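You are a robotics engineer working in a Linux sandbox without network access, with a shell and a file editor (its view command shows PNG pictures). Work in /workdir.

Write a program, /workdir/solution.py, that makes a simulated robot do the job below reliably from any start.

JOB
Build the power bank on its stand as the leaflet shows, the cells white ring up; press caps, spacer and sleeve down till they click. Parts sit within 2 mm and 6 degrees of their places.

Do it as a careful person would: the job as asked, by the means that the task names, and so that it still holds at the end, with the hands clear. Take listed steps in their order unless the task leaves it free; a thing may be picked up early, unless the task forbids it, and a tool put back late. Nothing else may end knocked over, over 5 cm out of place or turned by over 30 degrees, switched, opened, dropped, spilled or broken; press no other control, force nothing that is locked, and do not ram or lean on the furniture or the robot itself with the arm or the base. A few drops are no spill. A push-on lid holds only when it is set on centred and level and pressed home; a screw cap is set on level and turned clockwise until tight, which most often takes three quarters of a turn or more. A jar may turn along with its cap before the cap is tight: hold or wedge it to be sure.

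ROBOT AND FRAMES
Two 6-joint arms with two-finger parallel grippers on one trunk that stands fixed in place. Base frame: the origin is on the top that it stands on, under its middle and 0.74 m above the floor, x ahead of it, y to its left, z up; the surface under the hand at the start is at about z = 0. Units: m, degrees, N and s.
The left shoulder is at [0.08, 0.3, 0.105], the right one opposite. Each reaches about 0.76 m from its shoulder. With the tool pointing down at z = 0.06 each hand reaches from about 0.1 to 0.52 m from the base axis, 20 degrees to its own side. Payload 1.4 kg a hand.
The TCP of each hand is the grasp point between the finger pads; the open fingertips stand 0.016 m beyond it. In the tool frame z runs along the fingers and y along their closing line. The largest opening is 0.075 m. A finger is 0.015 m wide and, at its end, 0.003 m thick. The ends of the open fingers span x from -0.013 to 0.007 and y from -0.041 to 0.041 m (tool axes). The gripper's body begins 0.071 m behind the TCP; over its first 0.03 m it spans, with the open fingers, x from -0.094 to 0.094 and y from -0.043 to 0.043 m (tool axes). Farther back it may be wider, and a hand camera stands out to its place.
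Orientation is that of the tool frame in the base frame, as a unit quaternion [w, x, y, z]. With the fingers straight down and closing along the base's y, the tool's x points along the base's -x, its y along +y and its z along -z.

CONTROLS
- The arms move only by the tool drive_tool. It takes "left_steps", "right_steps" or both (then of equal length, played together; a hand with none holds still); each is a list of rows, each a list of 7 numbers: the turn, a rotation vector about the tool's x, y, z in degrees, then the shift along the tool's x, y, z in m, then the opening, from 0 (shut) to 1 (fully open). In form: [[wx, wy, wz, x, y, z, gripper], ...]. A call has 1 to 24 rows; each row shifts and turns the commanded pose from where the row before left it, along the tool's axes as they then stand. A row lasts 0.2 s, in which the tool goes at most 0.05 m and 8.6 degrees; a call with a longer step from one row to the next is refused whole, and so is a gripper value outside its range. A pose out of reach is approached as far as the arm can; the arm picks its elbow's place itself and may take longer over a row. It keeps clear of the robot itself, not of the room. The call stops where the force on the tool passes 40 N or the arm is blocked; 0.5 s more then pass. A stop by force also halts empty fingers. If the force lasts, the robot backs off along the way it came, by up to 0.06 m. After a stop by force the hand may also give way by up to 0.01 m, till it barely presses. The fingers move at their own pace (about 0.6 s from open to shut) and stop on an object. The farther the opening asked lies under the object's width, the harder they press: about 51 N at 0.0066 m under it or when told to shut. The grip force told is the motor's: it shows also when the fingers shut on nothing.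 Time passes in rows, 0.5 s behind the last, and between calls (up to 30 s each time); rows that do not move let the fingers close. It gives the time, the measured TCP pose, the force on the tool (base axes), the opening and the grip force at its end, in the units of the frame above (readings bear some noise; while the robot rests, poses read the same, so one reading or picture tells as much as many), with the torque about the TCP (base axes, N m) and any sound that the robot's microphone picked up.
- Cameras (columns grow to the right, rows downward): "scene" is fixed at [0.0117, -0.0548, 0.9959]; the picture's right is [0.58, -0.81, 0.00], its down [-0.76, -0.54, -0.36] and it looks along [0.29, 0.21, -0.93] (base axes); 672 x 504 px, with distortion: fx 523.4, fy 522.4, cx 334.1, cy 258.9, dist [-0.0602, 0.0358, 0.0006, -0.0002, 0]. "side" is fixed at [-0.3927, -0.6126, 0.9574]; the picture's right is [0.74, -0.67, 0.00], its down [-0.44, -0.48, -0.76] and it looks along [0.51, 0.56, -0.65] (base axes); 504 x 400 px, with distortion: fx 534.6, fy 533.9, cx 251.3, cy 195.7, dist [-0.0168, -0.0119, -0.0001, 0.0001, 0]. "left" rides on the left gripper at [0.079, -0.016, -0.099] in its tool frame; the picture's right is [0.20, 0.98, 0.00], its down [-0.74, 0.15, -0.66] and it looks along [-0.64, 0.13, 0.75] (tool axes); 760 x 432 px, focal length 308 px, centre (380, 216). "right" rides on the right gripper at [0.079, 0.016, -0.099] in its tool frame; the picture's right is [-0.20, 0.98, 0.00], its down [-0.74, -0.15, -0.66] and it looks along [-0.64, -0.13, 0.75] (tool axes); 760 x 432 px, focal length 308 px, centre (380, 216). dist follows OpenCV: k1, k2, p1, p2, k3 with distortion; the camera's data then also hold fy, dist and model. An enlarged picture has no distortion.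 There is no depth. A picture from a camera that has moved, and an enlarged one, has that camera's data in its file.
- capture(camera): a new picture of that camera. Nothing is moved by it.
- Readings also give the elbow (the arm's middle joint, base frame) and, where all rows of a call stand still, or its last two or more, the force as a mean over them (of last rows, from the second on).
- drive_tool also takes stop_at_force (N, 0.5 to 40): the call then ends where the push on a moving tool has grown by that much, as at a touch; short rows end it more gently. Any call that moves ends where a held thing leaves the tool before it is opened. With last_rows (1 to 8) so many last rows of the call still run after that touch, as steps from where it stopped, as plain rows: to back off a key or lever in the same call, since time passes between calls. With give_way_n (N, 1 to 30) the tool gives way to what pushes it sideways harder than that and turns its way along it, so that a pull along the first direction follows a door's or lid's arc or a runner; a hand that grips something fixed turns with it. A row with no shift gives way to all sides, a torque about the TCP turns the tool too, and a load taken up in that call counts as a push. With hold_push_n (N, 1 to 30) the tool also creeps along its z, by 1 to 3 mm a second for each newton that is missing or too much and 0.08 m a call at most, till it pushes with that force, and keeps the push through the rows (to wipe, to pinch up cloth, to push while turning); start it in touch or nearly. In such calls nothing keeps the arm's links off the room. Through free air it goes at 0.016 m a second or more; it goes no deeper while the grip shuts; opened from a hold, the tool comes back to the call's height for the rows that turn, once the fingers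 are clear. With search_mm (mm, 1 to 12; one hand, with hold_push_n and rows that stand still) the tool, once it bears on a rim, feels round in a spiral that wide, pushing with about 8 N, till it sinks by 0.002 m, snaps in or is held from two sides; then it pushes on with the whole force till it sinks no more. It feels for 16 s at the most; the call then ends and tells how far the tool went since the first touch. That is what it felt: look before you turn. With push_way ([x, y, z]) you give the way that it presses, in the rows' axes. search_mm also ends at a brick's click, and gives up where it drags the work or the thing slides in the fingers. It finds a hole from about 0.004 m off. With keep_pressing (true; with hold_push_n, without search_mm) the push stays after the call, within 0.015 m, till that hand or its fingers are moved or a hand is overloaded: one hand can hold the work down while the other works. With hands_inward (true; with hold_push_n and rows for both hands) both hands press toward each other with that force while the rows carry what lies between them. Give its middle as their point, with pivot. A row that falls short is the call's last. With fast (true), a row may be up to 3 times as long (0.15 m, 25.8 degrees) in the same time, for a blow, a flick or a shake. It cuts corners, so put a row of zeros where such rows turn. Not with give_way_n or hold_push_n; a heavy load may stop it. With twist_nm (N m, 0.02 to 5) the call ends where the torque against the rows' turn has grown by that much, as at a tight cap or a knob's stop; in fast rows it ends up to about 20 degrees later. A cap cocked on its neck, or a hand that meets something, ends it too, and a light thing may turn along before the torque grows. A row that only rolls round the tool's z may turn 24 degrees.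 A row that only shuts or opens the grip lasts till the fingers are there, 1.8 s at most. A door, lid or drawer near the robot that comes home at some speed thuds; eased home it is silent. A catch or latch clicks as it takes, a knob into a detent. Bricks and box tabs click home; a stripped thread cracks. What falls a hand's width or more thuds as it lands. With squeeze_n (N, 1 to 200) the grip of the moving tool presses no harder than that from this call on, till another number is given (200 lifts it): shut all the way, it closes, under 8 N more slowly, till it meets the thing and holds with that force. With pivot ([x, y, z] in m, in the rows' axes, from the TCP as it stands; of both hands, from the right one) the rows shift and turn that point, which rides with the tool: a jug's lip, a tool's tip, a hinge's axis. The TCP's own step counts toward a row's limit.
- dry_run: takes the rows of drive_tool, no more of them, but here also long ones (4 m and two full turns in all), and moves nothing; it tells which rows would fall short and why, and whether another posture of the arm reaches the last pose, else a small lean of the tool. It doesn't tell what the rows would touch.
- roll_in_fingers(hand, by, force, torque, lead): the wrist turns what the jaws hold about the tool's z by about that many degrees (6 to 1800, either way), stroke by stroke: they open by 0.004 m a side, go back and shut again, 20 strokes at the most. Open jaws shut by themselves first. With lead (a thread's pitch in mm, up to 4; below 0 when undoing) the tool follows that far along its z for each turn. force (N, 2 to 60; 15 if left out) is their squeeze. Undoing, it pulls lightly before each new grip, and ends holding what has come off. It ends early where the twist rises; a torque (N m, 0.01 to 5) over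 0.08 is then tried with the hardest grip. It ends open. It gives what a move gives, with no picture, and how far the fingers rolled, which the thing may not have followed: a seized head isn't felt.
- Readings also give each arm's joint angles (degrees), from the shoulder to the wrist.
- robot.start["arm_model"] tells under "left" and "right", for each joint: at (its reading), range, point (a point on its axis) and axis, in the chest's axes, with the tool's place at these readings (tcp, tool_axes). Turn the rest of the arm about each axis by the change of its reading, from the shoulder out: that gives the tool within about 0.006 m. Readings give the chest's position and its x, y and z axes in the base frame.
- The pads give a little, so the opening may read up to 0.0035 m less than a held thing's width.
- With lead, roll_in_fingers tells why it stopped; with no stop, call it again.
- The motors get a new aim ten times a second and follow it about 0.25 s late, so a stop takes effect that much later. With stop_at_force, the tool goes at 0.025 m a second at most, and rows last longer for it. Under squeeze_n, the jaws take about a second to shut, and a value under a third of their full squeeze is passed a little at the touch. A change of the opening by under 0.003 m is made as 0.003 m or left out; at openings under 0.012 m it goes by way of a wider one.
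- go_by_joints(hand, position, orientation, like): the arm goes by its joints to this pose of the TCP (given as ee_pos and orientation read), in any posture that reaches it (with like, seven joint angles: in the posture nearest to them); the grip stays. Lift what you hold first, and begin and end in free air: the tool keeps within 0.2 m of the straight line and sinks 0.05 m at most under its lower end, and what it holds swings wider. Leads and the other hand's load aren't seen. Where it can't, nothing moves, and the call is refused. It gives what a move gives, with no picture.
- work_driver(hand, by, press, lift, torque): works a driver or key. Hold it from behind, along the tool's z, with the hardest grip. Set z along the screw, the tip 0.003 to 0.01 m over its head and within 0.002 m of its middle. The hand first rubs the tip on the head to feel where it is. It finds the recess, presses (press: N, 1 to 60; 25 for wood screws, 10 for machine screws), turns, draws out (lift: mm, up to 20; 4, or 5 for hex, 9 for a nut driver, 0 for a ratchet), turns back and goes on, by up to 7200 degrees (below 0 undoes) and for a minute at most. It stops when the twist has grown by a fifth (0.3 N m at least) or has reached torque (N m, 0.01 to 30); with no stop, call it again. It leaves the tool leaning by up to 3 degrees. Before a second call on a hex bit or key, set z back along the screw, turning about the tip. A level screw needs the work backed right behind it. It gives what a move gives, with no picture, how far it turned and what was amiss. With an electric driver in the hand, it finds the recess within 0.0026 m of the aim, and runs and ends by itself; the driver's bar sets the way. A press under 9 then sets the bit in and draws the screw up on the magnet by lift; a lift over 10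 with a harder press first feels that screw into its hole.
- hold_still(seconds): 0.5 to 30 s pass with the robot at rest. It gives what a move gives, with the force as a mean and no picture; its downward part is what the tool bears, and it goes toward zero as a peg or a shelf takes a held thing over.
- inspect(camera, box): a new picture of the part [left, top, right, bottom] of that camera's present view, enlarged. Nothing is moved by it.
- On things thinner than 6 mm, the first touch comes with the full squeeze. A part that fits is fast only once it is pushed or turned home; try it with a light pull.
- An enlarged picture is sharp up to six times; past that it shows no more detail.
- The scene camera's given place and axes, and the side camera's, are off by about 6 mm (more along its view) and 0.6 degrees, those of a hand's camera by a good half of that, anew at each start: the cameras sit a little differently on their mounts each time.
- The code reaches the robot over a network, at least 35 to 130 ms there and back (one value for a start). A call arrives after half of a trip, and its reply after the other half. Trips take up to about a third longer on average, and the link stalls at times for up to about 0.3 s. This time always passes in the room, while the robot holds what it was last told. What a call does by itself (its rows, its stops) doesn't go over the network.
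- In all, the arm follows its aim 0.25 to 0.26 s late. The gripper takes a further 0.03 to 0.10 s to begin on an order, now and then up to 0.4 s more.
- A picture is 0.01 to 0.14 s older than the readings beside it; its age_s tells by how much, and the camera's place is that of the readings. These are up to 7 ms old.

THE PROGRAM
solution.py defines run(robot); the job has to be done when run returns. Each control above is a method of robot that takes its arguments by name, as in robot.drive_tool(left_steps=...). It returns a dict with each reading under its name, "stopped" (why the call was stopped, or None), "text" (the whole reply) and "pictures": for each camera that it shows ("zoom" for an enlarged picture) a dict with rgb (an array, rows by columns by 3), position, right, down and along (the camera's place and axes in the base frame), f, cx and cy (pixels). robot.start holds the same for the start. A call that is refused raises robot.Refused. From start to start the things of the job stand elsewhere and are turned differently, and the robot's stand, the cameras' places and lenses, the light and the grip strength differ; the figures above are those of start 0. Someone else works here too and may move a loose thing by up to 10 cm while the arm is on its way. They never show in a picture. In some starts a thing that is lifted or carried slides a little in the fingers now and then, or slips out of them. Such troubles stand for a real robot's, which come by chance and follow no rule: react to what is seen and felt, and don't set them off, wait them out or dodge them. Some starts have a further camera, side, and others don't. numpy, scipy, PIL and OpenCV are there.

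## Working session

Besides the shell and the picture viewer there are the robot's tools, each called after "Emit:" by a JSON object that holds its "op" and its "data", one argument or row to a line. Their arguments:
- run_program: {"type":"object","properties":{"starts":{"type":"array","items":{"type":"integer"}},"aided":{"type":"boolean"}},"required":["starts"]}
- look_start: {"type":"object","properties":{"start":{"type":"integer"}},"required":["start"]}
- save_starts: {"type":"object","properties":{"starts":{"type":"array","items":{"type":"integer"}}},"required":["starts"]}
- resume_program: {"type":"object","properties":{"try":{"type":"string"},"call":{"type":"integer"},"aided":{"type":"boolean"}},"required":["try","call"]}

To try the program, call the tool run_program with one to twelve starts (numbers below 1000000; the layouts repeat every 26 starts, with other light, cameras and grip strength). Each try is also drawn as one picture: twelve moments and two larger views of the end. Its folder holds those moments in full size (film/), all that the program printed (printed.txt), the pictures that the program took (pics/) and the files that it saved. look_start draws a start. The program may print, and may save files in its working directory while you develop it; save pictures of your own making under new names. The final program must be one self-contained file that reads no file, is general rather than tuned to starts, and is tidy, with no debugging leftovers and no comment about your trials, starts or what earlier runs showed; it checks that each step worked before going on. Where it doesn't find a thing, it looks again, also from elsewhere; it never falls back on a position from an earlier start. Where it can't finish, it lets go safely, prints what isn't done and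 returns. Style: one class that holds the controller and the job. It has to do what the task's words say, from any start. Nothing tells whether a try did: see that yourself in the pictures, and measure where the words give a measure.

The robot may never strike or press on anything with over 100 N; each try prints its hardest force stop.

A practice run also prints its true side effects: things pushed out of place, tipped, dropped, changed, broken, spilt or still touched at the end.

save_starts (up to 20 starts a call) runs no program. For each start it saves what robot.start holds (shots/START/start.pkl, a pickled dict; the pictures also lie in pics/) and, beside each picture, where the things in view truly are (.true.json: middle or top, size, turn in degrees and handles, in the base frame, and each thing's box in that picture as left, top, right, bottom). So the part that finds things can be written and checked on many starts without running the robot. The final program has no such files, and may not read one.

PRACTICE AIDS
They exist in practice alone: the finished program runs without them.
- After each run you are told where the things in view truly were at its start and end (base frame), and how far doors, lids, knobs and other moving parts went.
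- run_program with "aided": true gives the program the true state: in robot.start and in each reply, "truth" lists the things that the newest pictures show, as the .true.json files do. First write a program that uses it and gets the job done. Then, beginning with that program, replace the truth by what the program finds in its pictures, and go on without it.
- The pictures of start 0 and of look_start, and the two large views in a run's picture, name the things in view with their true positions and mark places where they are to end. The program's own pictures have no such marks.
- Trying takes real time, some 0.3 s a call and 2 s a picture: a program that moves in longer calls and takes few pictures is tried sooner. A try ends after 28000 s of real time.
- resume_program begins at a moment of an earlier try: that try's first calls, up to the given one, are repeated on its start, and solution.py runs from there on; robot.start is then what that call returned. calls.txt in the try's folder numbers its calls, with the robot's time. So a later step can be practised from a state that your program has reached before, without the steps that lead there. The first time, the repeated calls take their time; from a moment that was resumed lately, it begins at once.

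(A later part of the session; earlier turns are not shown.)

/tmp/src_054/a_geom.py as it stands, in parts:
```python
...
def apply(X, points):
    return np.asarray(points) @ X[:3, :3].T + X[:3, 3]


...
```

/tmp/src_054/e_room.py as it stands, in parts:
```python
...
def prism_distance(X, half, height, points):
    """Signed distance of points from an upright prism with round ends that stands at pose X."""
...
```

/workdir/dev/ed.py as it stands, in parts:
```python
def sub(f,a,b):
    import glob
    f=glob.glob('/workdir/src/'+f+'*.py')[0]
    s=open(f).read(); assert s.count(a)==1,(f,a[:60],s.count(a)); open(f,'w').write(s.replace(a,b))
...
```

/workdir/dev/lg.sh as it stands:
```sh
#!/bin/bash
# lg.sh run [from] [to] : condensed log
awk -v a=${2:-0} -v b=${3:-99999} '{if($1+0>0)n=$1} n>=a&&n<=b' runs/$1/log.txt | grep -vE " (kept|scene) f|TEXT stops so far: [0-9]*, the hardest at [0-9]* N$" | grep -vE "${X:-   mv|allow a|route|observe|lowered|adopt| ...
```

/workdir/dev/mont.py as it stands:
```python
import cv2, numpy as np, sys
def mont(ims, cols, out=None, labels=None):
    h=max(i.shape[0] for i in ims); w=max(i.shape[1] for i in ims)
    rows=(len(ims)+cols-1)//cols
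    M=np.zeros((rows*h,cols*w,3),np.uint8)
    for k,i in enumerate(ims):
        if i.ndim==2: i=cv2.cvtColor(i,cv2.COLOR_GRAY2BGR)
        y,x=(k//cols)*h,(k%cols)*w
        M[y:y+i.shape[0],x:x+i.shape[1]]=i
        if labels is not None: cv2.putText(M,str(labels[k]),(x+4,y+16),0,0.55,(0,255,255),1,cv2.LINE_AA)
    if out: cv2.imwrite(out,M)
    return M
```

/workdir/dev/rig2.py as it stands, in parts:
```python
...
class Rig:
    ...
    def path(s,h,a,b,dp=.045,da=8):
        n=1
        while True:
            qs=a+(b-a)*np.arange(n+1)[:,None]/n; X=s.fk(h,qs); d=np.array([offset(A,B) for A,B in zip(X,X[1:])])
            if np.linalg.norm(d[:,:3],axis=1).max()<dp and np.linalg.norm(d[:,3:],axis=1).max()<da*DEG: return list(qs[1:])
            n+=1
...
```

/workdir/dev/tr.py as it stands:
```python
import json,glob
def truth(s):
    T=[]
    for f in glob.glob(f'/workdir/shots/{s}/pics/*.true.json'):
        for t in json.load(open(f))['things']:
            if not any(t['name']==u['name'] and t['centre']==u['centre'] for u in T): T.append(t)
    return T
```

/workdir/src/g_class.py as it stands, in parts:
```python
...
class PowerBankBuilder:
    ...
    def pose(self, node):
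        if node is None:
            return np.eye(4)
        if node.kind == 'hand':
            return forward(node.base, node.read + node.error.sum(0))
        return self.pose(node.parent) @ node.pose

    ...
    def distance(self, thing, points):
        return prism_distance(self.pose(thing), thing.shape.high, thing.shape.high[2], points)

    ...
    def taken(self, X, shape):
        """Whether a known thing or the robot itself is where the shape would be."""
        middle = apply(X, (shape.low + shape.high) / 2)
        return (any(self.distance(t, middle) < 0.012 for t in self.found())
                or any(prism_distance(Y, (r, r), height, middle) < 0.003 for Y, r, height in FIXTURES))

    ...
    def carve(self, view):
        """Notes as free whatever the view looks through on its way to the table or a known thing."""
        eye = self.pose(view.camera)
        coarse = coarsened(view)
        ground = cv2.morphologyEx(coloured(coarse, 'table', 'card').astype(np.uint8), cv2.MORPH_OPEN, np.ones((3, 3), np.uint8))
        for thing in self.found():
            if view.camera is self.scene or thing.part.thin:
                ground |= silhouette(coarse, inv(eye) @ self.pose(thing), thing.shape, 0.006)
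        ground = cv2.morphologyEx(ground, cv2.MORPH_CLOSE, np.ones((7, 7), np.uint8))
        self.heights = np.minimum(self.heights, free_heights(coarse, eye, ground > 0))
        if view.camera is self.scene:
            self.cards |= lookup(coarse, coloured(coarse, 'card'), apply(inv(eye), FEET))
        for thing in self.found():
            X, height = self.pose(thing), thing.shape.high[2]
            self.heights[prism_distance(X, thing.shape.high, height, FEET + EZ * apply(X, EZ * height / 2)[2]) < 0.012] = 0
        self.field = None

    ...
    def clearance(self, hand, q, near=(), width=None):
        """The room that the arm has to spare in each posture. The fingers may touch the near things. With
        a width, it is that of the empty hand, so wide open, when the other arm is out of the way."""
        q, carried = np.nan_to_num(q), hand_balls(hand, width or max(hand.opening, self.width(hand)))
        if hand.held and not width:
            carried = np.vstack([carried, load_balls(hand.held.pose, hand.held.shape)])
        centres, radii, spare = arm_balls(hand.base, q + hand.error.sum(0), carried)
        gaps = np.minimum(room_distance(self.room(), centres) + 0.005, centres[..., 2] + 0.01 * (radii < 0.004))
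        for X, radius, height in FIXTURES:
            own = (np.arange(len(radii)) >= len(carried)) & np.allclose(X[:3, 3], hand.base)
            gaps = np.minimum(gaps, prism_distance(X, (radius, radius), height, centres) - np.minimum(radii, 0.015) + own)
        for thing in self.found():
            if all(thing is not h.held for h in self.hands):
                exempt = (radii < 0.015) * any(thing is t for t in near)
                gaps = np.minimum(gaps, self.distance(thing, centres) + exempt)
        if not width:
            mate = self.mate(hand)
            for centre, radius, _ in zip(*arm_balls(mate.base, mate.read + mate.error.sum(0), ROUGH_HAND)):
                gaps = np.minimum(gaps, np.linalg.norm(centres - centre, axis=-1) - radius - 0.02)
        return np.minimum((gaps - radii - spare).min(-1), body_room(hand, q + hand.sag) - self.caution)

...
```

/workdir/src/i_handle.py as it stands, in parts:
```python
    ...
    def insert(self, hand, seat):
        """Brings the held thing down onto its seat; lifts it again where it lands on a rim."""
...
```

```bash
cd /workdir && X='allow a|route|adopt|SNAP' W=170 dev/lg.sh 054_start92 274 304; python3 dev/show.py 054_start92 279,300 "cols=2,gamma=.8"
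```

```text
274 observe spacer left f571 OK m0.91 s0.20 [-0.7 -0.8 1.7 -0.4 0.1 0.1]
274 observe stand left f571 OK m0.83 s0.53 [0.2 0.2 -0.4 0.0 -0.0 -0.0]
274 observe cell left f571 OK m0.98 s0.60 [0.1 -0.0 0.0 -0.1 0.0 -0.0]
274 observe cell left f571 OK m0.91 s0.42 [0.0 -0.0 0.0 0.1 0.0 -0.0]
274 observe cell left f571 OK m1.00 s0.77 [0.4 0.5 -1.0 0.4 0.3 -0.0]
274 misfit cell [0.3 0.4 0.1 0.4 0.3 -0.0] F []
274 fitted cell True 0
   TRUE cell [41.3 -0.7 55.0] [0.022, 0.087] yaw -60.0 tilt 0
   TRUE cell [0.0 0.0 55.0] [0.022, 0.087] yaw 54.0 tilt 0
   TRUE cell [-42.3 0.6 55.0] [0.022, 0.087] yaw -36.0 tilt 0
   TRUE cell [21.1 0.2 55.0] [0.022, 0.087] yaw -45.0 tilt 0
274 PLAN cell [306 83 9] tilt 90 left w18 skew [0 0] tip [6 0 57] lean 10 roll -0 cost 26.5 aside
276    mv l 28 t456 d [-22.1 8.9 -3.0 -12.8 11.6 92.1] miss [0.07 0.03 -0.17 0.21 0.05 0.16] F [-0.7 -0.3 0.9]
277 observe cell left f307 OK m0.93 s1.00 [0.3 0.9 -1.8 -0.0 0.0 0.3]
278    mv l 4 t458 d [0.0 0.5 4.4 -4.8 -0.0 -0.1] miss [0.09 -0.16 -0.23 -0.27 -0.09 -0.02] F [0.2 -0.1 2.2]
279 observe cell left f716 OK m1.00 s1.00 [-0.5 -0.0 0.9 -0.2 -0.0 4.0]
280    mv l 10 t460 d [-0.1 1.8 4.3 -5.5 0.1 -0.1] miss [-0.14 -1.21 -1.25 1.71 -0.02 -0.40] F [0.1 0.5 7.9]
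280 lowered [-3.64 -1.49 -12.60 0.16 -0.79 -0.28]
282    mv l 5 t463 d [0.0 -1.0 -3.2 4.2 -0.0 0.0] miss [0.08 0.40 -0.30 0.10 0.00 0.08] F [0.0 -0.5 -1.4]
282 TROUBLE the left fingers have landed on something
283    mv l 21 t468 d [68.0 -33.8 13.5 26.5 1.0 12.1] miss [-0.20 -0.82 0.06 -0.14 0.40 -0.10] F [1.7 1.1 0.7]
295 PLAN cell [305 84 9] tilt 90 right w18 skew [0 0] tip [-6 0 57] lean -10 roll 0 cost 26.6 aside
297    mv r 44 t480 d [121.1 52.2 -46.2 -4.7 -9.8 -93.6] miss [0.29 -0.79 0.03 -0.34 -0.04 0.23] F [-1.6 -4.7 -1.0]
298 observe cell right f307 OK m0.96 s1.00 [5.0 -1.5 -0.7 -0.0 -0.1 -0.5]
299    mv r 6 t482 d [-0.2 0.3 7.5 -7.3 0.1 -0.1] miss [0.02 -0.36 0.29 0.42 0.12 -0.36] F [-0.8 -0.6 0.9]
300 observe cell right f886 OK m0.93 s1.00 [-0.0 0.6 0.8 -0.1 -0.1 3.7]
301    mv r 10 t484 d [-0.1 1.2 4.7 -6.2 -0.0 0.3] miss [0.25 -0.86 -1.54 2.11 -0.25 0.07] F [-0.9 1.7 7.4]
301 lowered [1.13 -0.03 -13.55 0.31 0.24 -0.12]
303    mv r 5 t487 d [0.0 -0.5 -3.6 4.2 -0.0 0.0] miss [-0.00 0.43 0.14 0.03 -0.10 -0.10] F [-1.5 -0.3 -0.9]
303 TROUBLE the right fingers have landed on something
```

```bash
cd /workdir && sed -n 1,400p src/d_vision.py | grep -n "def cell_end" -A32
```

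```text
207:def cell_end(view, X):
208-    """Which end of a cell shows where the pose X has its top: 1 for the white ring round the nub, -1 for the
209-    plain metal one, and 0 where it faces away."""
210-    where = pixels(view, apply(X, [disc(radius, 64.3) for radius in np.linspace(2.5, 5.8, 10)]))
211-    if unit(inv(X)[:3, 3] - EZ * 0.064)[2] < 0.2 or not inside(view, where).all():
212-        return 0
213-    white = sample(view.image, where).min(-1)
214-    return np.sign(np.median(np.ptp(white, axis=0)) / white.mean() - 0.15)
215-
216-
217-def mosaic(whole, tiles, zoom):
218-    """One undistorted view from enlarged pictures of the same camera, evened out in brightness."""
219-    height, width = np.multiply(whole['rgb'].shape[:2], zoom)
220-    view = Record(image=np.zeros((height, width, 3), np.float32), f=whole['f'] * zoom,
221-                  centre=np.array([whole['cx'], whole['cy']]) * zoom - 0.5)
222-    gain = table_gain(whole['rgb'])
223-    gain = np.ones(3) if gain is None else gain
224-    for tile in tiles:
225-        k = view.f / tile['f']
226-        move = np.c_[np.eye(2) * k, view.centre - k * (np.array([tile['cx'], tile['cy']]) - 0.5)]
227-        rgb = tile['rgb'].astype(np.float32)
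228-        same = cv2.warpAffine(whole['rgb'], np.c_[np.eye(2) * zoom / k, (0.5 * (zoom - 1) - move[:, 2]) / k],
229-                              rgb.shape[1::-1], borderMode=cv2.BORDER_REPLICATE)
230-        rgb *= (gain * np.median((same[::6, ::6] + 1.0) / (rgb[::6, ::6] + 1.0))).astype(np.float32)
231-        cv2.warpAffine(rgb, move, (int(width), int(height)), view.image, borderMode=cv2.BORDER_TRANSPARENT)
232-    return view
233-
234-
235-# ---------------------------------------------------------------- finding things
236-
237-# Ranges of log(red / green), log(blue / green) and brightness.
238-COLOURS = {
239-    'table': ((-0.56, -0.24), (-0.3, -0.09), (35, 255)),
```

View /workdir/v/a.png

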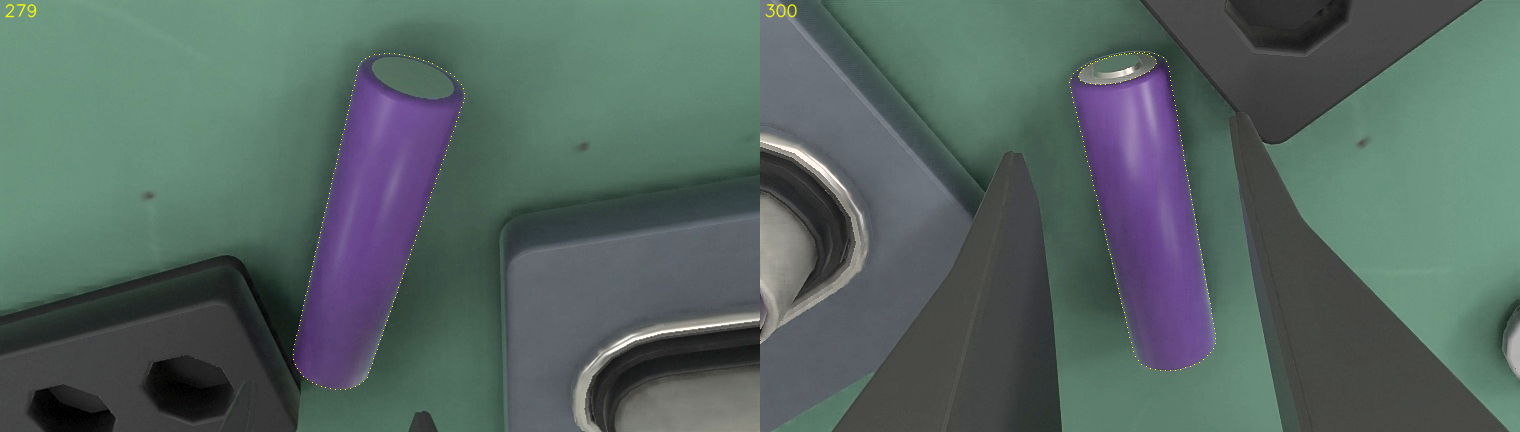

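```bash
cd /workdir && X='allow a|route|adopt|SNAP' W=170 dev/lg.sh 054_start92 339 350;  X='allow a|route|adopt|SNAP|observe|   mv' W=250 dev/lg.sh 054_start92 351 385; cat dev/show.py
```

```text
339 PLAN cell [304 84 9] tilt 90 right w18 skew [0 0] tip [-6 0 55] lean 10 roll 0 cost 27.5 aside
339 WAYOUT cell 2.32 left [-60 0 0]
341    mv l 28 t530 d [-69.8 43.2 -29.2 -8.7 -2.6 44.8] miss [0.22 -0.44 0.64 -0.20 -0.55 -0.28] F [-0.4 -0.4 0.6]
342 observe cell left f307 OK m0.99 s1.00 [0.0 1.2 0.8 -0.2 -0.3 -1.0]
343    mv l 5 t532 d [-0.0 1.2 4.4 -5.8 0.5 0.3] miss [0.01 0.01 -0.12 -0.22 -0.44 0.03] F [-0.5 0.3 0.1]
344 observe cell left f887 OK m0.98 s1.00 [0.2 0.6 1.0 -0.1 -0.3 7.6]
345    mv l 8 t534 d [0.1 1.0 3.2 -4.0 0.5 0.0] miss [0.31 -0.15 -0.07 -0.21 -0.38 -0.03] F [-0.2 0.2 1.2]
345 lowered [-0.29 1.90 -1.01 -0.13 -0.61 -0.34]
346    mv l 18 t538 d [-6.4 -9.1 14.5 -4.9 0.4 -6.0] miss [0.06 0.39 -0.13 -0.08 0.81 -0.08] F [2.3 -1.8 0.2]
346 raked [1.58 2.25 1.38 -0.47 0.69 -0.13] 0.20
347    mv l 7 t540 d [-0.0 -2.2 -5.1 7.3 -0.0 -0.0] miss [0.14 0.46 0.10 -0.06 0.10 0.14] F [0.2 -0.3 -1.1]
347 LOST cell [273 69 9]
349    mv l 27 t547 d [75.4 -33.4 11.3 17.2 1.3 -39.0] miss [0.20 -0.52 -0.24 0.26 -0.00 0.10] F [1.0 0.6 -0.2]
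361 rough cell [283 72 17]
   TRUTH cell [286 74 9] z [-0.003, 0.021] yaw -130.0 tilt 90 | est [286 74 9] yaw -125 tilt 90
368 identify cell 90:388/91 89:372/94 33:0/17 146:0/43 69:0/0 110:0/0 0r:0/13 90r:436/93 90r:409/94 90:368/94 89:389/91 91:384/91 88:372/94
368 ends 0 0
368 IDENT True
   TRUTH cell [286 74 9] z [-0.003, 0.021] yaw -130.0 tilt 90 | est [285 76 9] yaw -51 tilt 90
368 PLAN cell [309 54 9] tilt 90 left w18 skew [0 0] tip [-5 0 52] lean 40 roll -0 cost 24.6 aside
373 lowered [-0.61 0.52 -0.70 0.06 0.04 0.20]
374 width cell 17.00
384 PLAN cell [294 71 0] tilt 0 left w18 skew [0 0] tip [1 0 50] lean 10 roll -0 cost 3.5 seat -21/-1
from ana import *
def loadobs(run):
    O=[]
    with open(sorted(glob.glob(f'/workdir/runs/{run}*/obs.pkl'),key=len)[0] if '/' not in run else run+'/obs.pkl','rb') as f:
        while True:
            try: O.append(pickle.load(f))
            except EOFError: break
    d=os.path.dirname(f.name)
    for o in O: o['dir']=d
    return O
def oview(o): return Record(image=cv2.imread(o['dir']+'/view%03d.jpg'%o['id'])[...,::-1].astype(np.float32)/.8,f=o['f'],centre=o['centre'])
def oblock(o): return [(Y,MODELS[k] if isinstance(k,str) else jaws(k) if i==0 else MODELS['foot cap'],g) for i,(Y,k,g) in enumerate(o['blockers'])]
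def show(run,ns,cols=2,k=1,gamma=.7,lines=True,out='/workdir/v/a.png',crop=None):
    O=loadobs(run); ims=[]
    for n in ns:
        L=[o for o in O if o['n']==n and o['kind'] in MODELS]; v=oview(L[0]); L=[o for o in L if o['id']==L[0]['id']]
        im=draw(v,[],k,gamma)
        for o in L if lines else []:
            X=o['fit'].pose if o['fit'] else o['Z']; P=outline(v,X,MODELS[o['kind']],5/k,oblock(o))[0]
            for p in np.round((pixels(v,apply(X,P))+.5)*k-.5).astype(int): im[p[1],p[0]]=(0,255,255) if o['good'] else (0,0,255)
        if crop: im=im[int(crop[1]*k):int(crop[3]*k),int(crop[0]*k):int(crop[2]*k)]
        ims.append(im)
    mont(ims,cols,out,ns)
if __name__=='__main__':
    a=sys.argv; show(a[1],[int(x) for x in a[2].split(',')],**eval('dict(%s)'%(a[3] if len(a)>3 else '')))
```

```bash
cd /workdir && export OMP_NUM_THREADS=1 && grep -n "holder" runs/054_start92/log.txt | head -20; cat src/c_shapes.py | sed -n 1,55p; cat src/e_room.py
```

```text
42:36 adopt holder scene f1704 OK m0.99 s1.00 [0.0 0.0 0.0 0.0 0.0 0.0]
43:36 observe holder kept f307 OK m1.00 s0.34 [0.1 0.1 -0.0 0.1 -0.1 0.0]
44:36 observe holder kept f307 OK m1.00 s0.71 [0.3 -0.1 2.1 0.2 -0.1 -0.2]
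45:36 observe holder kept f307 OK m0.96 s0.86 [-0.2 0.1 0.1 0.1 -0.0 -0.1]
46:36 observe holder kept f307 OK m1.00 s1.00 [-2.4 0.8 2.4 -0.2 0.1 -0.3]
47:36 observe holder scene f1704 OK m0.84 s1.00 [0.2 0.3 0.9 -0.2 0.1 0.1]
98:36 observe holder scene f1704 OK m0.82 s1.00 [-0.0 0.2 0.7 -0.1 0.0 0.1]
392:218 observe holder kept f307 OK m0.99 s0.61 [-0.5 2.7 -2.3 0.4 -0.3 -0.1]
396:221 observe holder kept f307 OK m0.97 s0.36 [-0.1 -0.5 1.7 -0.2 0.3 0.1]
633:363 observe holder kept f307 OK m0.98 s0.97 [0.4 1.1 -0.7 0.1 -0.1 -0.1]
637:367 observe holder kept f307 OK m1.00 s0.58 [0.6 -1.0 0.5 -0.1 -0.0 0.3]
1129:650 observe holder kept f307 OK m1.00 s0.75 [-0.1 -1.8 0.3 0.3 -0.0 0.3]
1133:654 observe holder kept f307 OK m0.99 s1.00 [3.7 1.9 -3.3 0.3 -0.8 0.1]


# ---------------------------------------------------------------- the parts

def model(bodies, loops=(), plain=False):
    """A thing as convex bodies and level loops on the first of them. Each comes with the colour
    weights under which its inside is brighter than its surroundings (None: its outline is unused).
    The bodies of a plain thing don't show against each other."""
    corners = np.vstack([points for points, _ in bodies])
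    return Record(bodies=bodies, loops=loops, plain=plain, bounds=[planes(points) for points, _ in bodies],
                  corners=corners[ConvexHull(corners).vertices], low=corners.min(0), high=corners.max(0),
                  middle=(corners.min(0) + corners.max(0)) / 2)


def jaws(width):
    """Both fingers and the gripper's body in the tool's axes."""
    tip = [(5.8, 0, 16), (-4.6, 0, 16), (7, 1.7, 15.4), (6.8, 2.73, 15), (-4.6, 2, 15.4),
           (5, 0, -3), (-21.3, 0, -3), (6.8, 5.9, -3), (-19, 4, -3)]
    root = [(7.5, 0, -2), (-21, 0, -2), (7.5, 6.5, -2), (-21, 6.5, -2), (-55, 0, -32),
            (7.5, 0, -57), (-95, 0, -45), (-95, 30, -45), (7.5, 31, -45), (7.5, 31, -57)]
    return model([((np.array(points) * MM + EY * (width / 2 + 0.18 * MM)) * [1, side, 1], weights)
                  for points, weights in ((tip, DARK), (root, None)) for side in (1, -1)] +
                 [(slab(104, 90, 1, -80, -56, x=-43, steps=1), None)])


DARK, LIGHT = (-0.25, -0.45, -0.3), (0.7, -0.1, 0.4)
ROW = np.arange(-2, 3) * 21.0
PINS, PORTS = (-47.0, 47.0), (-26.0, 26.0)
MODELS = {
    'stand': model([(slab(150.1, 80.1, 5.4, 13.4, 13.8), (-0.1, -0.9, 1))],
                   [(rounded(121, 37.4, 16.4, 17), (0.5, 0.5, 0)), (rounded(114.8, 30.8, 13.1, 16.5), (-0.5, -0.5, 0))]),
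    'holder': model([(slab(167.4, 43, 3, 0, 16), DARK)], [(disc(11, 16, x, steps=8, phase=0.5), DARK) for x in ROW * 32 / 21]),
    'foot cap': model([(np.vstack([slab(113.4, 29.4, 12.6, 0, 4.5, 0.6), slab(109.6, 26, 11, 5, 9.8, 0.3)]),
                        (-0.4, -0.4, -0.2))]),
    'plate': model([(slab(105.2, 21.4, 8.8, 0, 1.2), (1, -0.6, -0.4))] +
                   [(np.vstack([disc(5.8, 1.2, x), disc(5.2, 3, x)]), (-0.9, 0.1, 0.8)) for x in ROW]),
    'spacer': model([(slab(106.2, 22.2, 8.9, 0, 22, 0.25, steps=3), LIGHT)],
                    [(disc(9.8, 22, x, steps=12, phase=0.5), DARK) for x in ROW]),
    'cell': model([(np.vstack([disc(8.7, 0), disc(9.2, 0.5), disc(9.2, 63.4), disc(8.9, 63.8)]), (0.5, -1, 0.6)),
                   (np.vstack([disc(4.1, 64), disc(4.1, 65)]), None)], [(disc(7.33, 64.2), (0, 1, 0))]),
    'bridge': model([(slab(109.6, 25.4, 10.7, 0, 10.3, 1), (1, -1, 0))],
                    [(rounded(6.2, 12.2, 1, 10.4, x), (0, 0.5, 0.5)) for x in ROW]),
    'board': model([(slab(101.8, 18.5, 5.8, 0, 1.6), (-1, 0.7, -0.2))] +
                   [(slab(14.2, 6.6, 0.3, 1.6, 10.2, 0, x, steps=1), None) for x in PORTS],
                   [(disc(1.85, 1.6, x), (1, -0.6, 0)) for x in PINS] +
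                   [(rounded(12.6, 5, 0.1, 10.2, x, steps=1), DARK) for x in PORTS]),
    'sleeve': model([(slab(113.4, 29.4, 12.6, 0, 86), (-0.4, -0.6, 1))] +
                    [(slab(60.4, 0.1, 0.01, 35.7, 54, y=y, steps=1), (0.6, 0, -0.6)) for y in (-14.65, 14.65)],
                    [(rounded(111, 27, 11.4, z), (0.3, 0, -1)) for z in (0, 86)]),
    'top cap': model([(slab(113.4, 29.4, 12.6, 3.2, 7, 0.45), (1, -0.6, 0.2)), (slab(109.6, 26, 11, 0, 3.2), None)],
                     [(rounded(15.4, 7.4, 0.1, z, x, steps=1), DARK) for x in PORTS for z in (0, 7)] +
                     [(disc(4.5, 7.5), DARK), (rounded(109.6, 26, 11, 0), LIGHT)]),
    'dust cap': model([(slab(20, 12, 2.6, 5, 9, 0.4), (1, -0.4, -0.6)), (slab(13.7, 6, 0.5, 0, 5), (1, -0.4, -0.6))],
                      plain=True),
}


# ---------------------------------------------------------------- the room

GRID = 6 * MM
LEVELS = np.arange(0, 0.34, 0.01)
COLUMNS = np.stack(np.meshgrid(*(np.arange(a, b, GRID) for a, b in BENCH.T), indexing='ij'), -1)
FEET = np.dstack([COLUMNS, np.zeros(COLUMNS.shape[:2])])
FIXTURES = [(shift(), 0.05, 0.03), (shift(), 0.025, 1.0)] + [(frame(p=base), 0.04, 0.15) for base in BASES.values()]
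BASE_BOX, UPPER_ARM_RADIUS, POLE_CONE = np.array([0.041, 0.116, 0.057]), 0.053, (0.068, 0.36)
ARM_BALLS = np.array([(0.45, 0.55, 0, 0, 0, 0.04), (0, 1, 0, 0, 0, 0.05), (0, 0.75, 0.25, 0, 0, 0.04), (0, 0.5, 0.5, 0, 0, 0.04),
                      (0, 0.25, 0.75, 0, 0, 0.04), (0, 0, 1, 0, 0, 0.045), (0, 0, 0, 0, 1, 0.048)])
ROUGH_HAND = np.array([(0, 0, -10, 45, 0), (-15, 0, -60, 55, 0), (-65, 0, -60, 55, 0), (65, 0, -95, 35, 0),
                       (-44, 0, -125, 35, 0), (-44, 0, -185, 42, 0)]) * MM
HAND_CORNERS = np.array([(x, y, z) for x, w, z in ((97, 25, -88), (-95, 45, -45), (7, 45, -55), (-80, 20, -200))
                         for y in (-w, w)]) * MM


def free_heights(view, eye, ground):
    """For each column of the bench, the lowest level through which the view sees bare ground."""
    to_camera = inv(eye)
    feet = apply(to_camera, FEET).astype(np.float32)
    heights = np.full(COLUMNS.shape[:2], np.inf)
    for z in LEVELS[LEVELS < eye[2, 3] - 0.03][::-1]:
        heights[lookup(view, ground, feet + (z * to_camera[:3, 2]).astype(np.float32))] = z
    return heights


def distance_field(heights):
    """Distances to whatever stands on the bench. What no view looks through is taken to lean back
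    like the leaflets; a row in which no table shows is a wall."""
    heights = heights.copy()
    x, y = COLUMNS[..., 0], COLUMNS[..., 1]
    bare = heights == 0
    far_edge = np.where(bare, x, -np.inf).max(0)
    behind = np.maximum(x - np.maximum(grey_opening(far_edge, 25), 0.42), 0)
    heights = np.minimum(heights, np.maximum(0.03 + 2.2 * behind, np.where(x < 0.4, 0.06, 0.13 * (x < far_edge))))
    heights[(x < 0) | (np.min([np.hypot(*(COLUMNS - X[:2, 3]).T).T for X, _, _ in FIXTURES], 0) < 0.1)] = 0
    heights[y > y[:, bare.sum(0) > 10].max() - GRID] = np.inf
    across = np.stack([cv2.distanceTransform((heights <= z).astype(np.uint8), cv2.DIST_L2, 5) for z in LEVELS], -1)
    across = np.minimum(across, 100) * GRID
    return np.stack([np.hypot(across, np.maximum(z - LEVELS - 0.005, 0)).min(-1) for z in LEVELS], -1) - np.maximum(
        heights[..., None].clip(0, 1) - LEVELS, 0) / 3


def room_distance(field, points):
    where = np.concatenate([(points[..., :2] - BENCH[0]) / GRID, points[..., 2:] / LEVELS[1]], -1)
    return map_coordinates(field, np.moveaxis(where, -1, 0), order=1, mode='nearest')


def prism_distance(X, half, height, points):
    """Signed distance of points from an upright prism with round ends that stands at pose X."""
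    p = apply(inv(X), points)
    radius = min(half[1], 0.013) if half[0] > half[1] else half[1]
    a, b = np.abs(p[..., 0]) - half[0] + radius, np.abs(p[..., 1]) - half[1] + radius
    side = np.hypot(np.maximum(a, 0), np.maximum(b, 0)) + np.minimum(np.maximum(a, b), 0) - radius
    up = np.abs(p[..., 2] - height / 2) - height / 2
    return np.hypot(np.maximum(side, 0), np.maximum(up, 0)) + np.minimum(np.maximum(side, up), 0)


def hand_balls(hand, width):
    """Balls (x, y, z, radius, room to spare) that cover the gripper and the way of its closing fingers, in the tool's axes."""
    finger = np.array([(x, y, z, r, spare) for xs, y, z, r, spare in (
        ((-3, 4), 1.4, 14.5, 1.5, 0), ((-11, -3, 5), 2, 6, 2, 0), ((-18, -7, 4), 3, -3, 3, 0),
        ((-29, -14, 1), 6, -16, 6, 1), ((-45, -24, -3), 11, -32, 11, 3), ((-80, -45, -8), 14, -50, 14, 4)) for x in xs]) * MM
    body = [(x, y, -64, 18, 5) for x in (-77, -44, -11) for y in (-27, 0, 27)]
    body += [(-29, 0, -16, 6, 1), (-45, 0, -32, 11, 3), (-80, 0, -50, 14, 4),
             (79, -16 * np.sign(hand.base[1]), -99, 20, 5), (50, 0, -90, 16, 5), (20, 0, -85, 16, 5),
             (-44, 0, -100, 30, 6), (-44, 0, -135, 30, 6), (-44, 0, -166, 36, 8), (-44, 0, -200, 36, 8)]
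    finger[:, 1] += width / 2
    return np.vstack([finger, finger * [1, -1, 1, 1, 1], np.array(body) * MM])


def placed(X, balls):
    """The centres of the balls for arrays of tool poses."""
    return balls[:, :3] @ np.swapaxes(X[..., :3, :3], -1, -2) + X[..., None, :3, 3]


def mount_distance(points):
    """Signed distance of points from the zones round the arms' bases and the pole that the robot keeps its hands out of."""
    over = np.array([np.abs(points - base) - BASE_BOX for base in BASES.values()])
    boxes = np.linalg.norm(np.maximum(over, 0), axis=-1) + np.minimum(over.max(-1), 0)
    return np.minimum(boxes.min(0), np.hypot(points[..., 0], points[..., 1]) - POLE_CONE[0] + POLE_CONE[1] * points[..., 2])


def body_room(hand, q):
    """How far the commanded postures keep the open hand from where the robot stops it for its own body's sake."""
    balls = hand_balls(hand, OPEN)
    X, joints = chain(hand.base, q)
    p, shoulder, arm = placed(X, balls), joints[..., :1, :], joints[..., 1:2, :] - joints[..., :1, :]
    along = np.clip(np.sum((p - shoulder) * arm, -1, keepdims=True) / UPPER_ARM ** 2, 0, 1)
    gap = np.linalg.norm(p - shoulder - along * arm, axis=-1) - UPPER_ARM_RADIUS
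    return (np.minimum(gap, mount_distance(p)) - balls[:, 3]).min(-1)


def load_balls(X, shape):
    """Balls on the surface of a held thing."""
    counts = np.ceil((shape.high - shape.low) / 0.028).astype(int) + 1
    r = 2 * MM
    points = list(itertools.product(*(np.linspace(a + r, b - r, n) for a, b, n in zip(shape.low, shape.high, counts))))
    return np.c_[apply(X, points), np.full(len(points), r), np.zeros(len(points))]


def arm_balls(base, q, carried):
    """Centres, radii and wanted spare room of the balls that the tool carries and of those on the arm."""
    X, joints = chain(base, q)
    return (np.concatenate([placed(X, carried), ARM_BALLS[:, :5] @ joints], -2), np.r_[carried[:, 3], ARM_BALLS[:, 5]],
            np.r_[carried[:, 4], np.full(len(ARM_BALLS), 0.01)])
```

```bash
cd /workdir && export OMP_NUM_THREADS=1 && grep -n "prism_distance" src/*.py && cat dev/ed.py && python3 - <<'E'
import sys; sys.path.insert(0,'dev')
from ed import *
sub('e','''def prism_distance(X, half, height, points):
    """Signed distance of points from an upright prism with round ends that stands at pose X."""
    p = apply(inv(X), points)
    radius = min(half[1], 0.013) if half[0] > half[1] else half[1]
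    a, b = np.abs(p[..., 0]) - half[0] + radius, np.abs(p[..., 1]) - half[1] + radius
    side = np.hypot(np.maximum(a, 0), np.maximum(b, 0)) + np.minimum(np.maximum(a, b), 0) - radius
    up = np.abs(p[..., 2] - height / 2) - height / 2
''','''def prism_distance(X, high, radius, points):
    """Signed distance of points from an upright prism with rounded corners that stands with its middle at pose X."""
    p = apply(inv(X), points)
    a, b = np.abs(p[..., 0]) - high[0] + radius, np.abs(p[..., 1]) - high[1] + radius
    side = np.hypot(np.maximum(a, 0), np.maximum(b, 0)) + np.minimum(np.maximum(a, b), 0) - radius
    up = np.abs(p[..., 2] - high[2] / 2) - high[2] / 2
''')
sub('c','''    corners = np.vstack([points for points, _ in bodies])
''','''    corners = np.vstack([points for points, _ in bodies])
    rounding = (corners.max(0)[:2].sum() - corners[:, :2].sum(1).max()) / (2 - np.sqrt(2))
''')
sub('c','''middle=(corners.min(0) + corners.max(0)) / 2)''','''middle=(corners.min(0) + corners.max(0)) / 2, rounding=rounding)''')
sub('g','prism_distance(self.pose(thing), thing.shape.high, thing.shape.high[2], points)','prism_distance(self.pose(thing), thing.shape.high, thing.shape.rounding, points)')
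sub('g','prism_distance(Y, (r, r), height, middle)','prism_distance(Y, (r, r, height), r, middle)')
sub('g','''            X, height = self.pose(thing), thing.shape.high[2]
            self.heights[prism_distance(X, thing.shape.high, height, FEET + EZ * apply(X, EZ * height / 2)[2]) < 0.012] = 0
''','''            self.heights[self.distance(thing, FEET + EZ * apply(self.pose(thing), EZ * thing.shape.high / 2)[2]) < 0.012] = 0
''')
sub('g','prism_distance(X, (radius, radius), height, centres)','prism_distance(X, (radius, radius, height), radius, centres)')
E
grep -n "prism_distance" src/*.py dev/*.py; python3 - <<'E'
import sys; sys.path.insert(0,'/workdir/dev')
from lib import *
print({k:round(m.rounding*1e3,1) for k,m in MODELS.items()})
E
```

```text
src/e_room.py:51:def prism_distance(X, half, height, points):
src/g_class.py:115:        return prism_distance(self.pose(thing), thing.shape.high, thing.shape.high[2], points)
src/g_class.py:251:                or any(prism_distance(Y, (r, r), height, middle) < 0.003 for Y, r, height in FIXTURES))
src/g_class.py:290:            self.heights[prism_distance(X, thing.shape.high, height, FEET + EZ * apply(X, EZ * height / 2)[2]) < 0.012] = 0
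src/g_class.py:667:            gaps = np.minimum(gaps, prism_distance(X, (radius, radius), height, centres) - np.minimum(radii, 0.015) + own)
def sub(f,a,b):
    import glob
    f=glob.glob('/workdir/src/'+f+'*.py')[0]
    s=open(f).read(); assert s.count(a)==1,(f,a[:60],s.count(a)); open(f,'w').write(s.replace(a,b))
def between(f,a,z,b):
    """replace from the start of a up to (not including) z"""
    import glob
    f=glob.glob('/workdir/src/'+f+'*.py')[0]
    s=open(f).read(); assert s.count(a)==1,(f,a[:60],s.count(a)); i=s.index(a); j=s.index(z,i+1) if z else len(s); open(f,'w').write(s[:i]+b+s[j:])
src/e_room.py:51:def prism_distance(X, high, radius, points):
src/g_class.py:115:        return prism_distance(self.pose(thing), thing.shape.high, thing.shape.rounding, points)
src/g_class.py:251:                or any(prism_distance(Y, (r, r, height), r, middle) < 0.003 for Y, r, height in FIXTURES))
src/g_class.py:666:            gaps = np.minimum(gaps, prism_distance(X, (radius, radius, height), radius, centres) - np.minimum(radii, 0.015) + own)
dev/fallback_041.py:681:def prism_distance(X, half, height, points):
dev/fallback_041.py:1098:        return (any(prism_distance(self.pose(t), t.shape.high, t.shape.high[2], middle) < 0.012 for t in self.found())
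dev/fallback_041.py:1099:                or any(prism_distance(Y, (r, r), height, middle) < 0.003 for Y, r, height in FIXTURES))
dev/fallback_041.py:1137:            self.heights[prism_distance(X, thing.shape.high, height, FEET + EZ * apply(X, EZ * height / 2)[2]) < 0.012] = 0
dev/fallback_041.py:1410:            gaps = np.minimum(gaps, prism_distance(X, (radius, radius), height, centres) - np.minimum(radii, 0.015) + own)
dev/fallback_041.py:1414:                gaps = np.minimum(gaps, prism_distance(self.pose(thing), thing.shape.high, thing.shape.high[2], centres) + exempt)
dev/fallback_041.py:1523:            room = np.minimum(room, prism_distance(X, (radius, radius), 1, outline) - 0.04)
dev/fallback_041.py:1527:                room = np.minimum(room, prism_distance(self.pose(other), other.shape.high, other.shape.high[2], outline) - margin)
dev/fallback_050.py:709:def prism_distance(X, half, height, points):
dev/fallback_050.py:1080:        return prism_distance(self.pose(thing), thing.shape.high, thing.shape.high[2], points)
dev/fallback_050.py:1213:                or any(prism_distance(Y, (r, r), height, middle) < 0.003 for Y, r, height in FIXTURES))
dev/fallback_050.py:1251:            self.heights[prism_distance(X, thing.shape.high, height, FEET + EZ * apply(X, EZ * height / 2)[2]) < 0.012] = 0
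dev/fallback_050.py:1587:            gaps = np.minimum(gaps, prism_distance(X, (radius, radius), height, centres) - np.minimum(radii, 0.015) + own)
dev/fallback_050.py:1705:            room = np.minimum(room, prism_distance(X, (radius, radius), 1, outline) - 0.04)
dev/final_v0.py:593:def prism_distance(X, half, height, points):
dev/final_v0.py:1005:        return (any(prism_distance(self.pose(t), t.shape.high, t.shape.high[2], middle) < 0.012 for t in self.found())
dev/final_v0.py:1006:                or any(prism_distance(Y, (r, r), height, middle) < 0.003 for Y, r, height in FIXTURES))
dev/final_v0.py:1047:            self.heights[prism_distance(X, thing.shape.high, height, FEET + EZ * apply(X, EZ * height / 2)[2]) < 0.012] = 0
dev/final_v0.py:1216:            gaps = np.minimum(gaps, prism_distance(X, (radius, radius), height, centres) - np.minimum(radii, 0.015) + own)
dev/final_v0.py:1220:                gaps = np.minimum(gaps, prism_distance(self.pose(thing), thing.shape.high, thing.shape.high[2], centres) + exempt)
dev/final_v0.py:1329:            room = np.minimum(room, prism_distance(X, (radius, radius), 1, outline) - 0.04)
dev/final_v0.py:1333:                room = np.minimum(room, prism_distance(self.pose(other), other.shape.high, other.shape.high[2], outline) - margin)
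dev/why.py:7:        for j,(Y,R,H) in enumerate(FIXTURES): D['fix%d'%j]=prism_distance(Y,(R,R),H,c)-np.minimum(r,.015)+(np.arange(len(r))>=len(hb))*(j==2+h)
dev/why.py:9:            if o is not t: D[o.kind+str(o.slot.start)]=prism_distance(b.pose(o),o.shape.high,o.shape.high[2],c)
{'stand': np.float64(5.4), 'holder': np.float64(3.0), 'foot cap': np.float64(12.6), 'plate': np.float64(8.8), 'spacer': np.float64(9.6), 'cell': np.float64(9.5), 'bridge': np.float64(10.7), 'board': np.float64(5.8), 'sleeve': np.float64(12.6), 'top cap': np.float64(12.6), 'dust cap': np.float64(2.6)}
```

```bash
cd /workdir && X='   mv|allow a|route|observe|lowered|adopt|fingers\}|align|press|SNAP|TRUE |every row' W=190 dev/lg.sh 054_start81 330 760 | grep -v "^[0-9]* identify" | head -120
```

```text
   TRUTH cell [258 -214 9] z [-0.003, 0.022] yaw 37.0 tilt 90 | est [250 -220 12] yaw -143 tilt 87
331 ends -1.0 1.0
331 IDENT True
   TRUTH cell [258 -214 9] z [-0.003, 0.022] yaw 37.0 tilt 90 | est [250 -218 9] yaw -50 tilt 90
331 PLAN cell [231 -192 9] tilt 90 right w18 skew [0 0] tip [5 0 53] lean -30 roll -0 cost 14.3 seat 0/-1
338 width cell 17.30
343 ends 0 0
352 misfit cell [0.8 -1.3 17.7 -1.1 0.5 0.5] F [0.6]
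353 misfit cell [0.8 -1.3 14.5 -1.4 0.6 0.5] F [0.4]
354 misfit cell [0.8 -0.1 14.6 -1.3 0.5 0.5] F [0.4]
358 LOST cell [340 12 55]
358 TROUBLE the cell is not where it was let go
372 rough cell [344 8 45]
   TRUTH cell [344 16 55] z [0.022, 0.087] yaw 37.0 tilt 0 | est [343 8 58] yaw -157 tilt 26
378 ends 2.0 0
378 IDENT True
   TRUTH cell [344 16 55] z [0.022, 0.087] yaw 37.0 tilt 0 | est [341 11 52] yaw -44 tilt 1
378 PLAN cell [341 10 20] tilt 1 left w18 skew [0 0] tip [1 0 50] lean 10 roll -0 cost 4.3 seat 0/-1
386 width cell 17.50
393 TROUBLE the cell sits badly in the fingers
422 LOST cell [381 4 54]
422 PLAN cell [202 -20 -0] tilt 0 right w18 skew [0 0] tip [1 0 50] lean 10 roll -0 cost 5.0 seat 0/-1
428 width cell 17.50
432 ends 1.0 0
444 TROUBLE the right arm is blocked
   TEXT stopped in row 5 (right hand): the held thing left the tool; the commanded pose is now the measured one
447 LOST cell [186 -8 65]
447 TROUBLE the right arm was stopped: stopped in row 5 (right hand): the held thing left the tool; the commanded pose is now the measured one
461 rough cell [171 -48 12]
   TRUTH cell [178 -45 9] z [0.0, 0.019] yaw -20.0 tilt 90 | est [172 -46 12] yaw -3 tilt 85
470 ends 0 -1.0
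470 IDENT True
   TRUTH cell [178 -45 9] z [0.0, 0.019] yaw -20.0 tilt 90 | est [172 -47 9] yaw -110 tilt 90
470 rough cell [347 9 46]
   TRUTH cell [344 17 55] z [0.022, 0.087] yaw 31.0 tilt 0 | est [343 11 60] yaw -157 tilt 24
476 ends 2.0 0
476 IDENT True
   TRUTH cell [344 17 55] z [0.022, 0.087] yaw 31.0 tilt 0 | est [341 11 52] yaw -0 tilt 1
476 PLAN cell [341 11 20] tilt 1 left w18 skew [0 0] tip [2 0 50] lean 20 roll -1 cost 6.8 seat -42/-1
482 width cell 17.50
486 ends 1.0 0
493 misfit cell [-0.7 0.7 16.9 0.6 0.2 3.2] F [-0.4]
494 misfit cell [-1.1 0.0 13.3 0.8 0.5 3.1] F [-0.8]
495 misfit cell [0.2 0.6 14.0 0.7 0.3 3.3] F [-0.8]
499 misfit cell [0.6 -0.0 0.4 0.2 -0.1 -0.0] F []
499 fitted cell True 0
499 PLAN cell [183 -17 9] tilt 90 right w18 skew [0 0] tip [-5 0 53] lean 30 roll 0 cost 17.2 seat 21/1
509 width cell 17.50
515 ends 1.0 0
520 misfit cell [0.0 0.4 19.9 0.3 0.1 0.3] F [1.2]
521 misfit cell [-0.8 1.0 19.9 0.7 0.9 0.3] F [1.7]
522 misfit cell [-1.3 1.3 19.6 0.9 1.2 0.3] F [1.5]
523 misfit cell [-2.8 1.7 19.4 1.3 1.7 0.2] F [3.2]
524 misfit cell [-3.4 1.1 19.6 1.6 2.6 0.2] F [4.0]
525 misfit cell [-4.3 1.6 20.3 1.7 2.8 0.2] F [4.5]
526 misfit cell [-4.7 1.5 20.4 2.0 3.4 0.2] F [4.8]
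527 misfit cell [-5.8 1.9 20.1 2.1 3.7 0.1] F [4.7]
529 misfit cell [-5.6 1.9 21.2 2.5 4.5 0.2] F [6.9]
533 ends 1.0 0
538 misfit cell [-1.8 1.0 20.5 0.2 -0.2 0.1] F [1.1]
539 misfit cell [-1.7 1.0 20.2 0.4 0.1 0.1] F [2.4]
540 misfit cell [-2.2 1.0 20.3 0.7 0.7 0.1] F [3.9]
541 misfit cell [-4.1 1.7 20.5 1.3 1.7 -0.0] F [4.0]
542 misfit cell [-5.0 1.7 20.8 1.7 2.2 -0.1] F [3.5]
543 misfit cell [-5.5 1.7 20.5 1.8 2.5 -0.1] F [4.7]
544 misfit cell [-6.5 1.8 20.1 2.2 3.0 -0.2] F [5.1]
545 misfit cell [-6.4 1.3 20.5 2.2 3.3 -0.1] F [5.4]
547 misfit cell [-6.8 1.0 21.0 2.2 3.5 -0.2] F [6.1]
551 ends 1.0 0
558 misfit cell [-1.0 0.8 19.1 0.7 0.9 -0.1] F [0.7]
559 misfit cell [-2.0 1.3 19.7 0.9 1.4 -0.2] F [2.8]
560 misfit cell [-3.2 1.1 19.7 1.3 2.1 -0.3] F [3.1]
561 misfit cell [-4.0 1.6 19.4 1.5 2.2 -0.3] F [3.3]
562 misfit cell [-4.0 0.9 20.1 1.4 2.6 -0.2] F [5.8]
563 misfit cell [-5.0 1.6 19.6 1.9 3.2 -0.3] F [4.6]
564 misfit cell [-5.9 2.2 19.6 2.2 3.8 -0.3] F [6.4]
565 misfit cell [-6.2 2.0 19.7 2.4 4.3 -0.3] F [5.7]
567 misfit cell [-6.0 1.4 21.4 2.4 4.7 -0.2] F [6.5]
568 TROUBLE the cell does not go in
569 meeting [290 -50 190] 24.85 [0 -0 65]
   TEXT the left forearm leant on something, up to 30 N | stopped in row 17 (left hand): the arm was blocked (forearm on something outside); the commanded pose is now the measured one
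   TEXT the left forearm leant on something, up to 10 N
575 TROUBLE the left arm was stopped: stopped in row 17 (left hand): the arm was blocked (forearm on something outside); the commanded pose is now the measured one
596 PLAN cell [264 -75 9] tilt 90 left w18 skew [0 0] tip [6 0 54] lean -20 roll -0 cost 14.6 seat 0/-1
604 width cell 17.50
610 ends 0 0
619 misfit cell [1.2 0.2 19.2 0.2 -0.9 0.1] F [0.7]
620 misfit cell [1.7 -0.4 15.7 0.6 -0.7 0.1] F [0.2]
621 misfit cell [1.9 0.3 14.4 0.7 -0.5 0.2] F [0.2]
622 misfit cell [2.0 0.4 14.3 0.8 -0.5 0.2] F [0.2]
626 misfit cell [0.1 -2.1 -0.4 -0.4 2.1 0.0] F []
626 fitted cell True 0
626 PLAN cell [396 -123 9] tilt 90 right w18 skew [0 0] tip [6 0 11] lean -15 roll -0 cost 35.9 aside
634 width cell 17.50
643 PLAN cell [262 -81 9] tilt 90 left w18 skew [0 0] tip [6 0 54] lean -20 roll -0 cost 14.5 seat 21/-1
651 width cell 17.50
657 ends 0 0
666 misfit cell [-0.5 -0.5 16.5 0.4 0.1 -0.2] F [1.1]
667 misfit cell [-0.5 0.1 13.3 0.8 0.3 -0.1] F [1.4]
668 misfit cell [-0.3 0.4 13.4 0.8 0.3 -0.1] F [1.4]
672 LOST cell [318 15 55]
672 TROUBLE the cell is not where it was let go
685 rough cell [318 15 32]
   TRUTH cell [323 20 55] z [0.022, 0.087] yaw -143.0 tilt 0 | est [321 14 58] yaw -114 tilt 36
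693 ends 2.0 0
693 IDENT True
   TRUTH cell [323 20 55] z [0.022, 0.087] yaw -143.0 tilt 0 | est [320 15 53] yaw -11 tilt 0
693 PLAN cell [320 15 20] tilt 0 left w18 skew [0 0] tip [2 0 50] lean 20 roll -0 cost 6.9 seat 21/-1
701 width cell 17.50
705 ends 1.0 0
712 misfit cell [-0.3 -0.2 15.1 0.5 -0.0 2.6] F [-0.5]
713 misfit cell [0.1 0.2 16.0 0.4 -0.1 2.7] F [-0.5]
717 misfit cell [0.4 0.1 0.7 0.1 -0.2 -0.0] F []
717 fitted cell True 0
717 PLAN bridge [250 125 0] tilt 0 left w25 skew [0 0] tip [0 0 6] lean 30 roll -0 cost 4.3 seat 0/-1
723 width bridge 25.30
732 misfit bridge [0.9 -0.6 6.4 -0.6 0.1 0.0] F [1.8]
733 misfit bridge [0.9 -0.6 6.4 -0.6 0.1 0.0] F [1.9]
734 misfit bridge [0.5 -1.2 5.7 -0.6 0.2 -0.1] F [4.3]
735 misfit bridge [1.2 -0.8 5.1 -0.4 0.3 -0.0] F [5.6]
```

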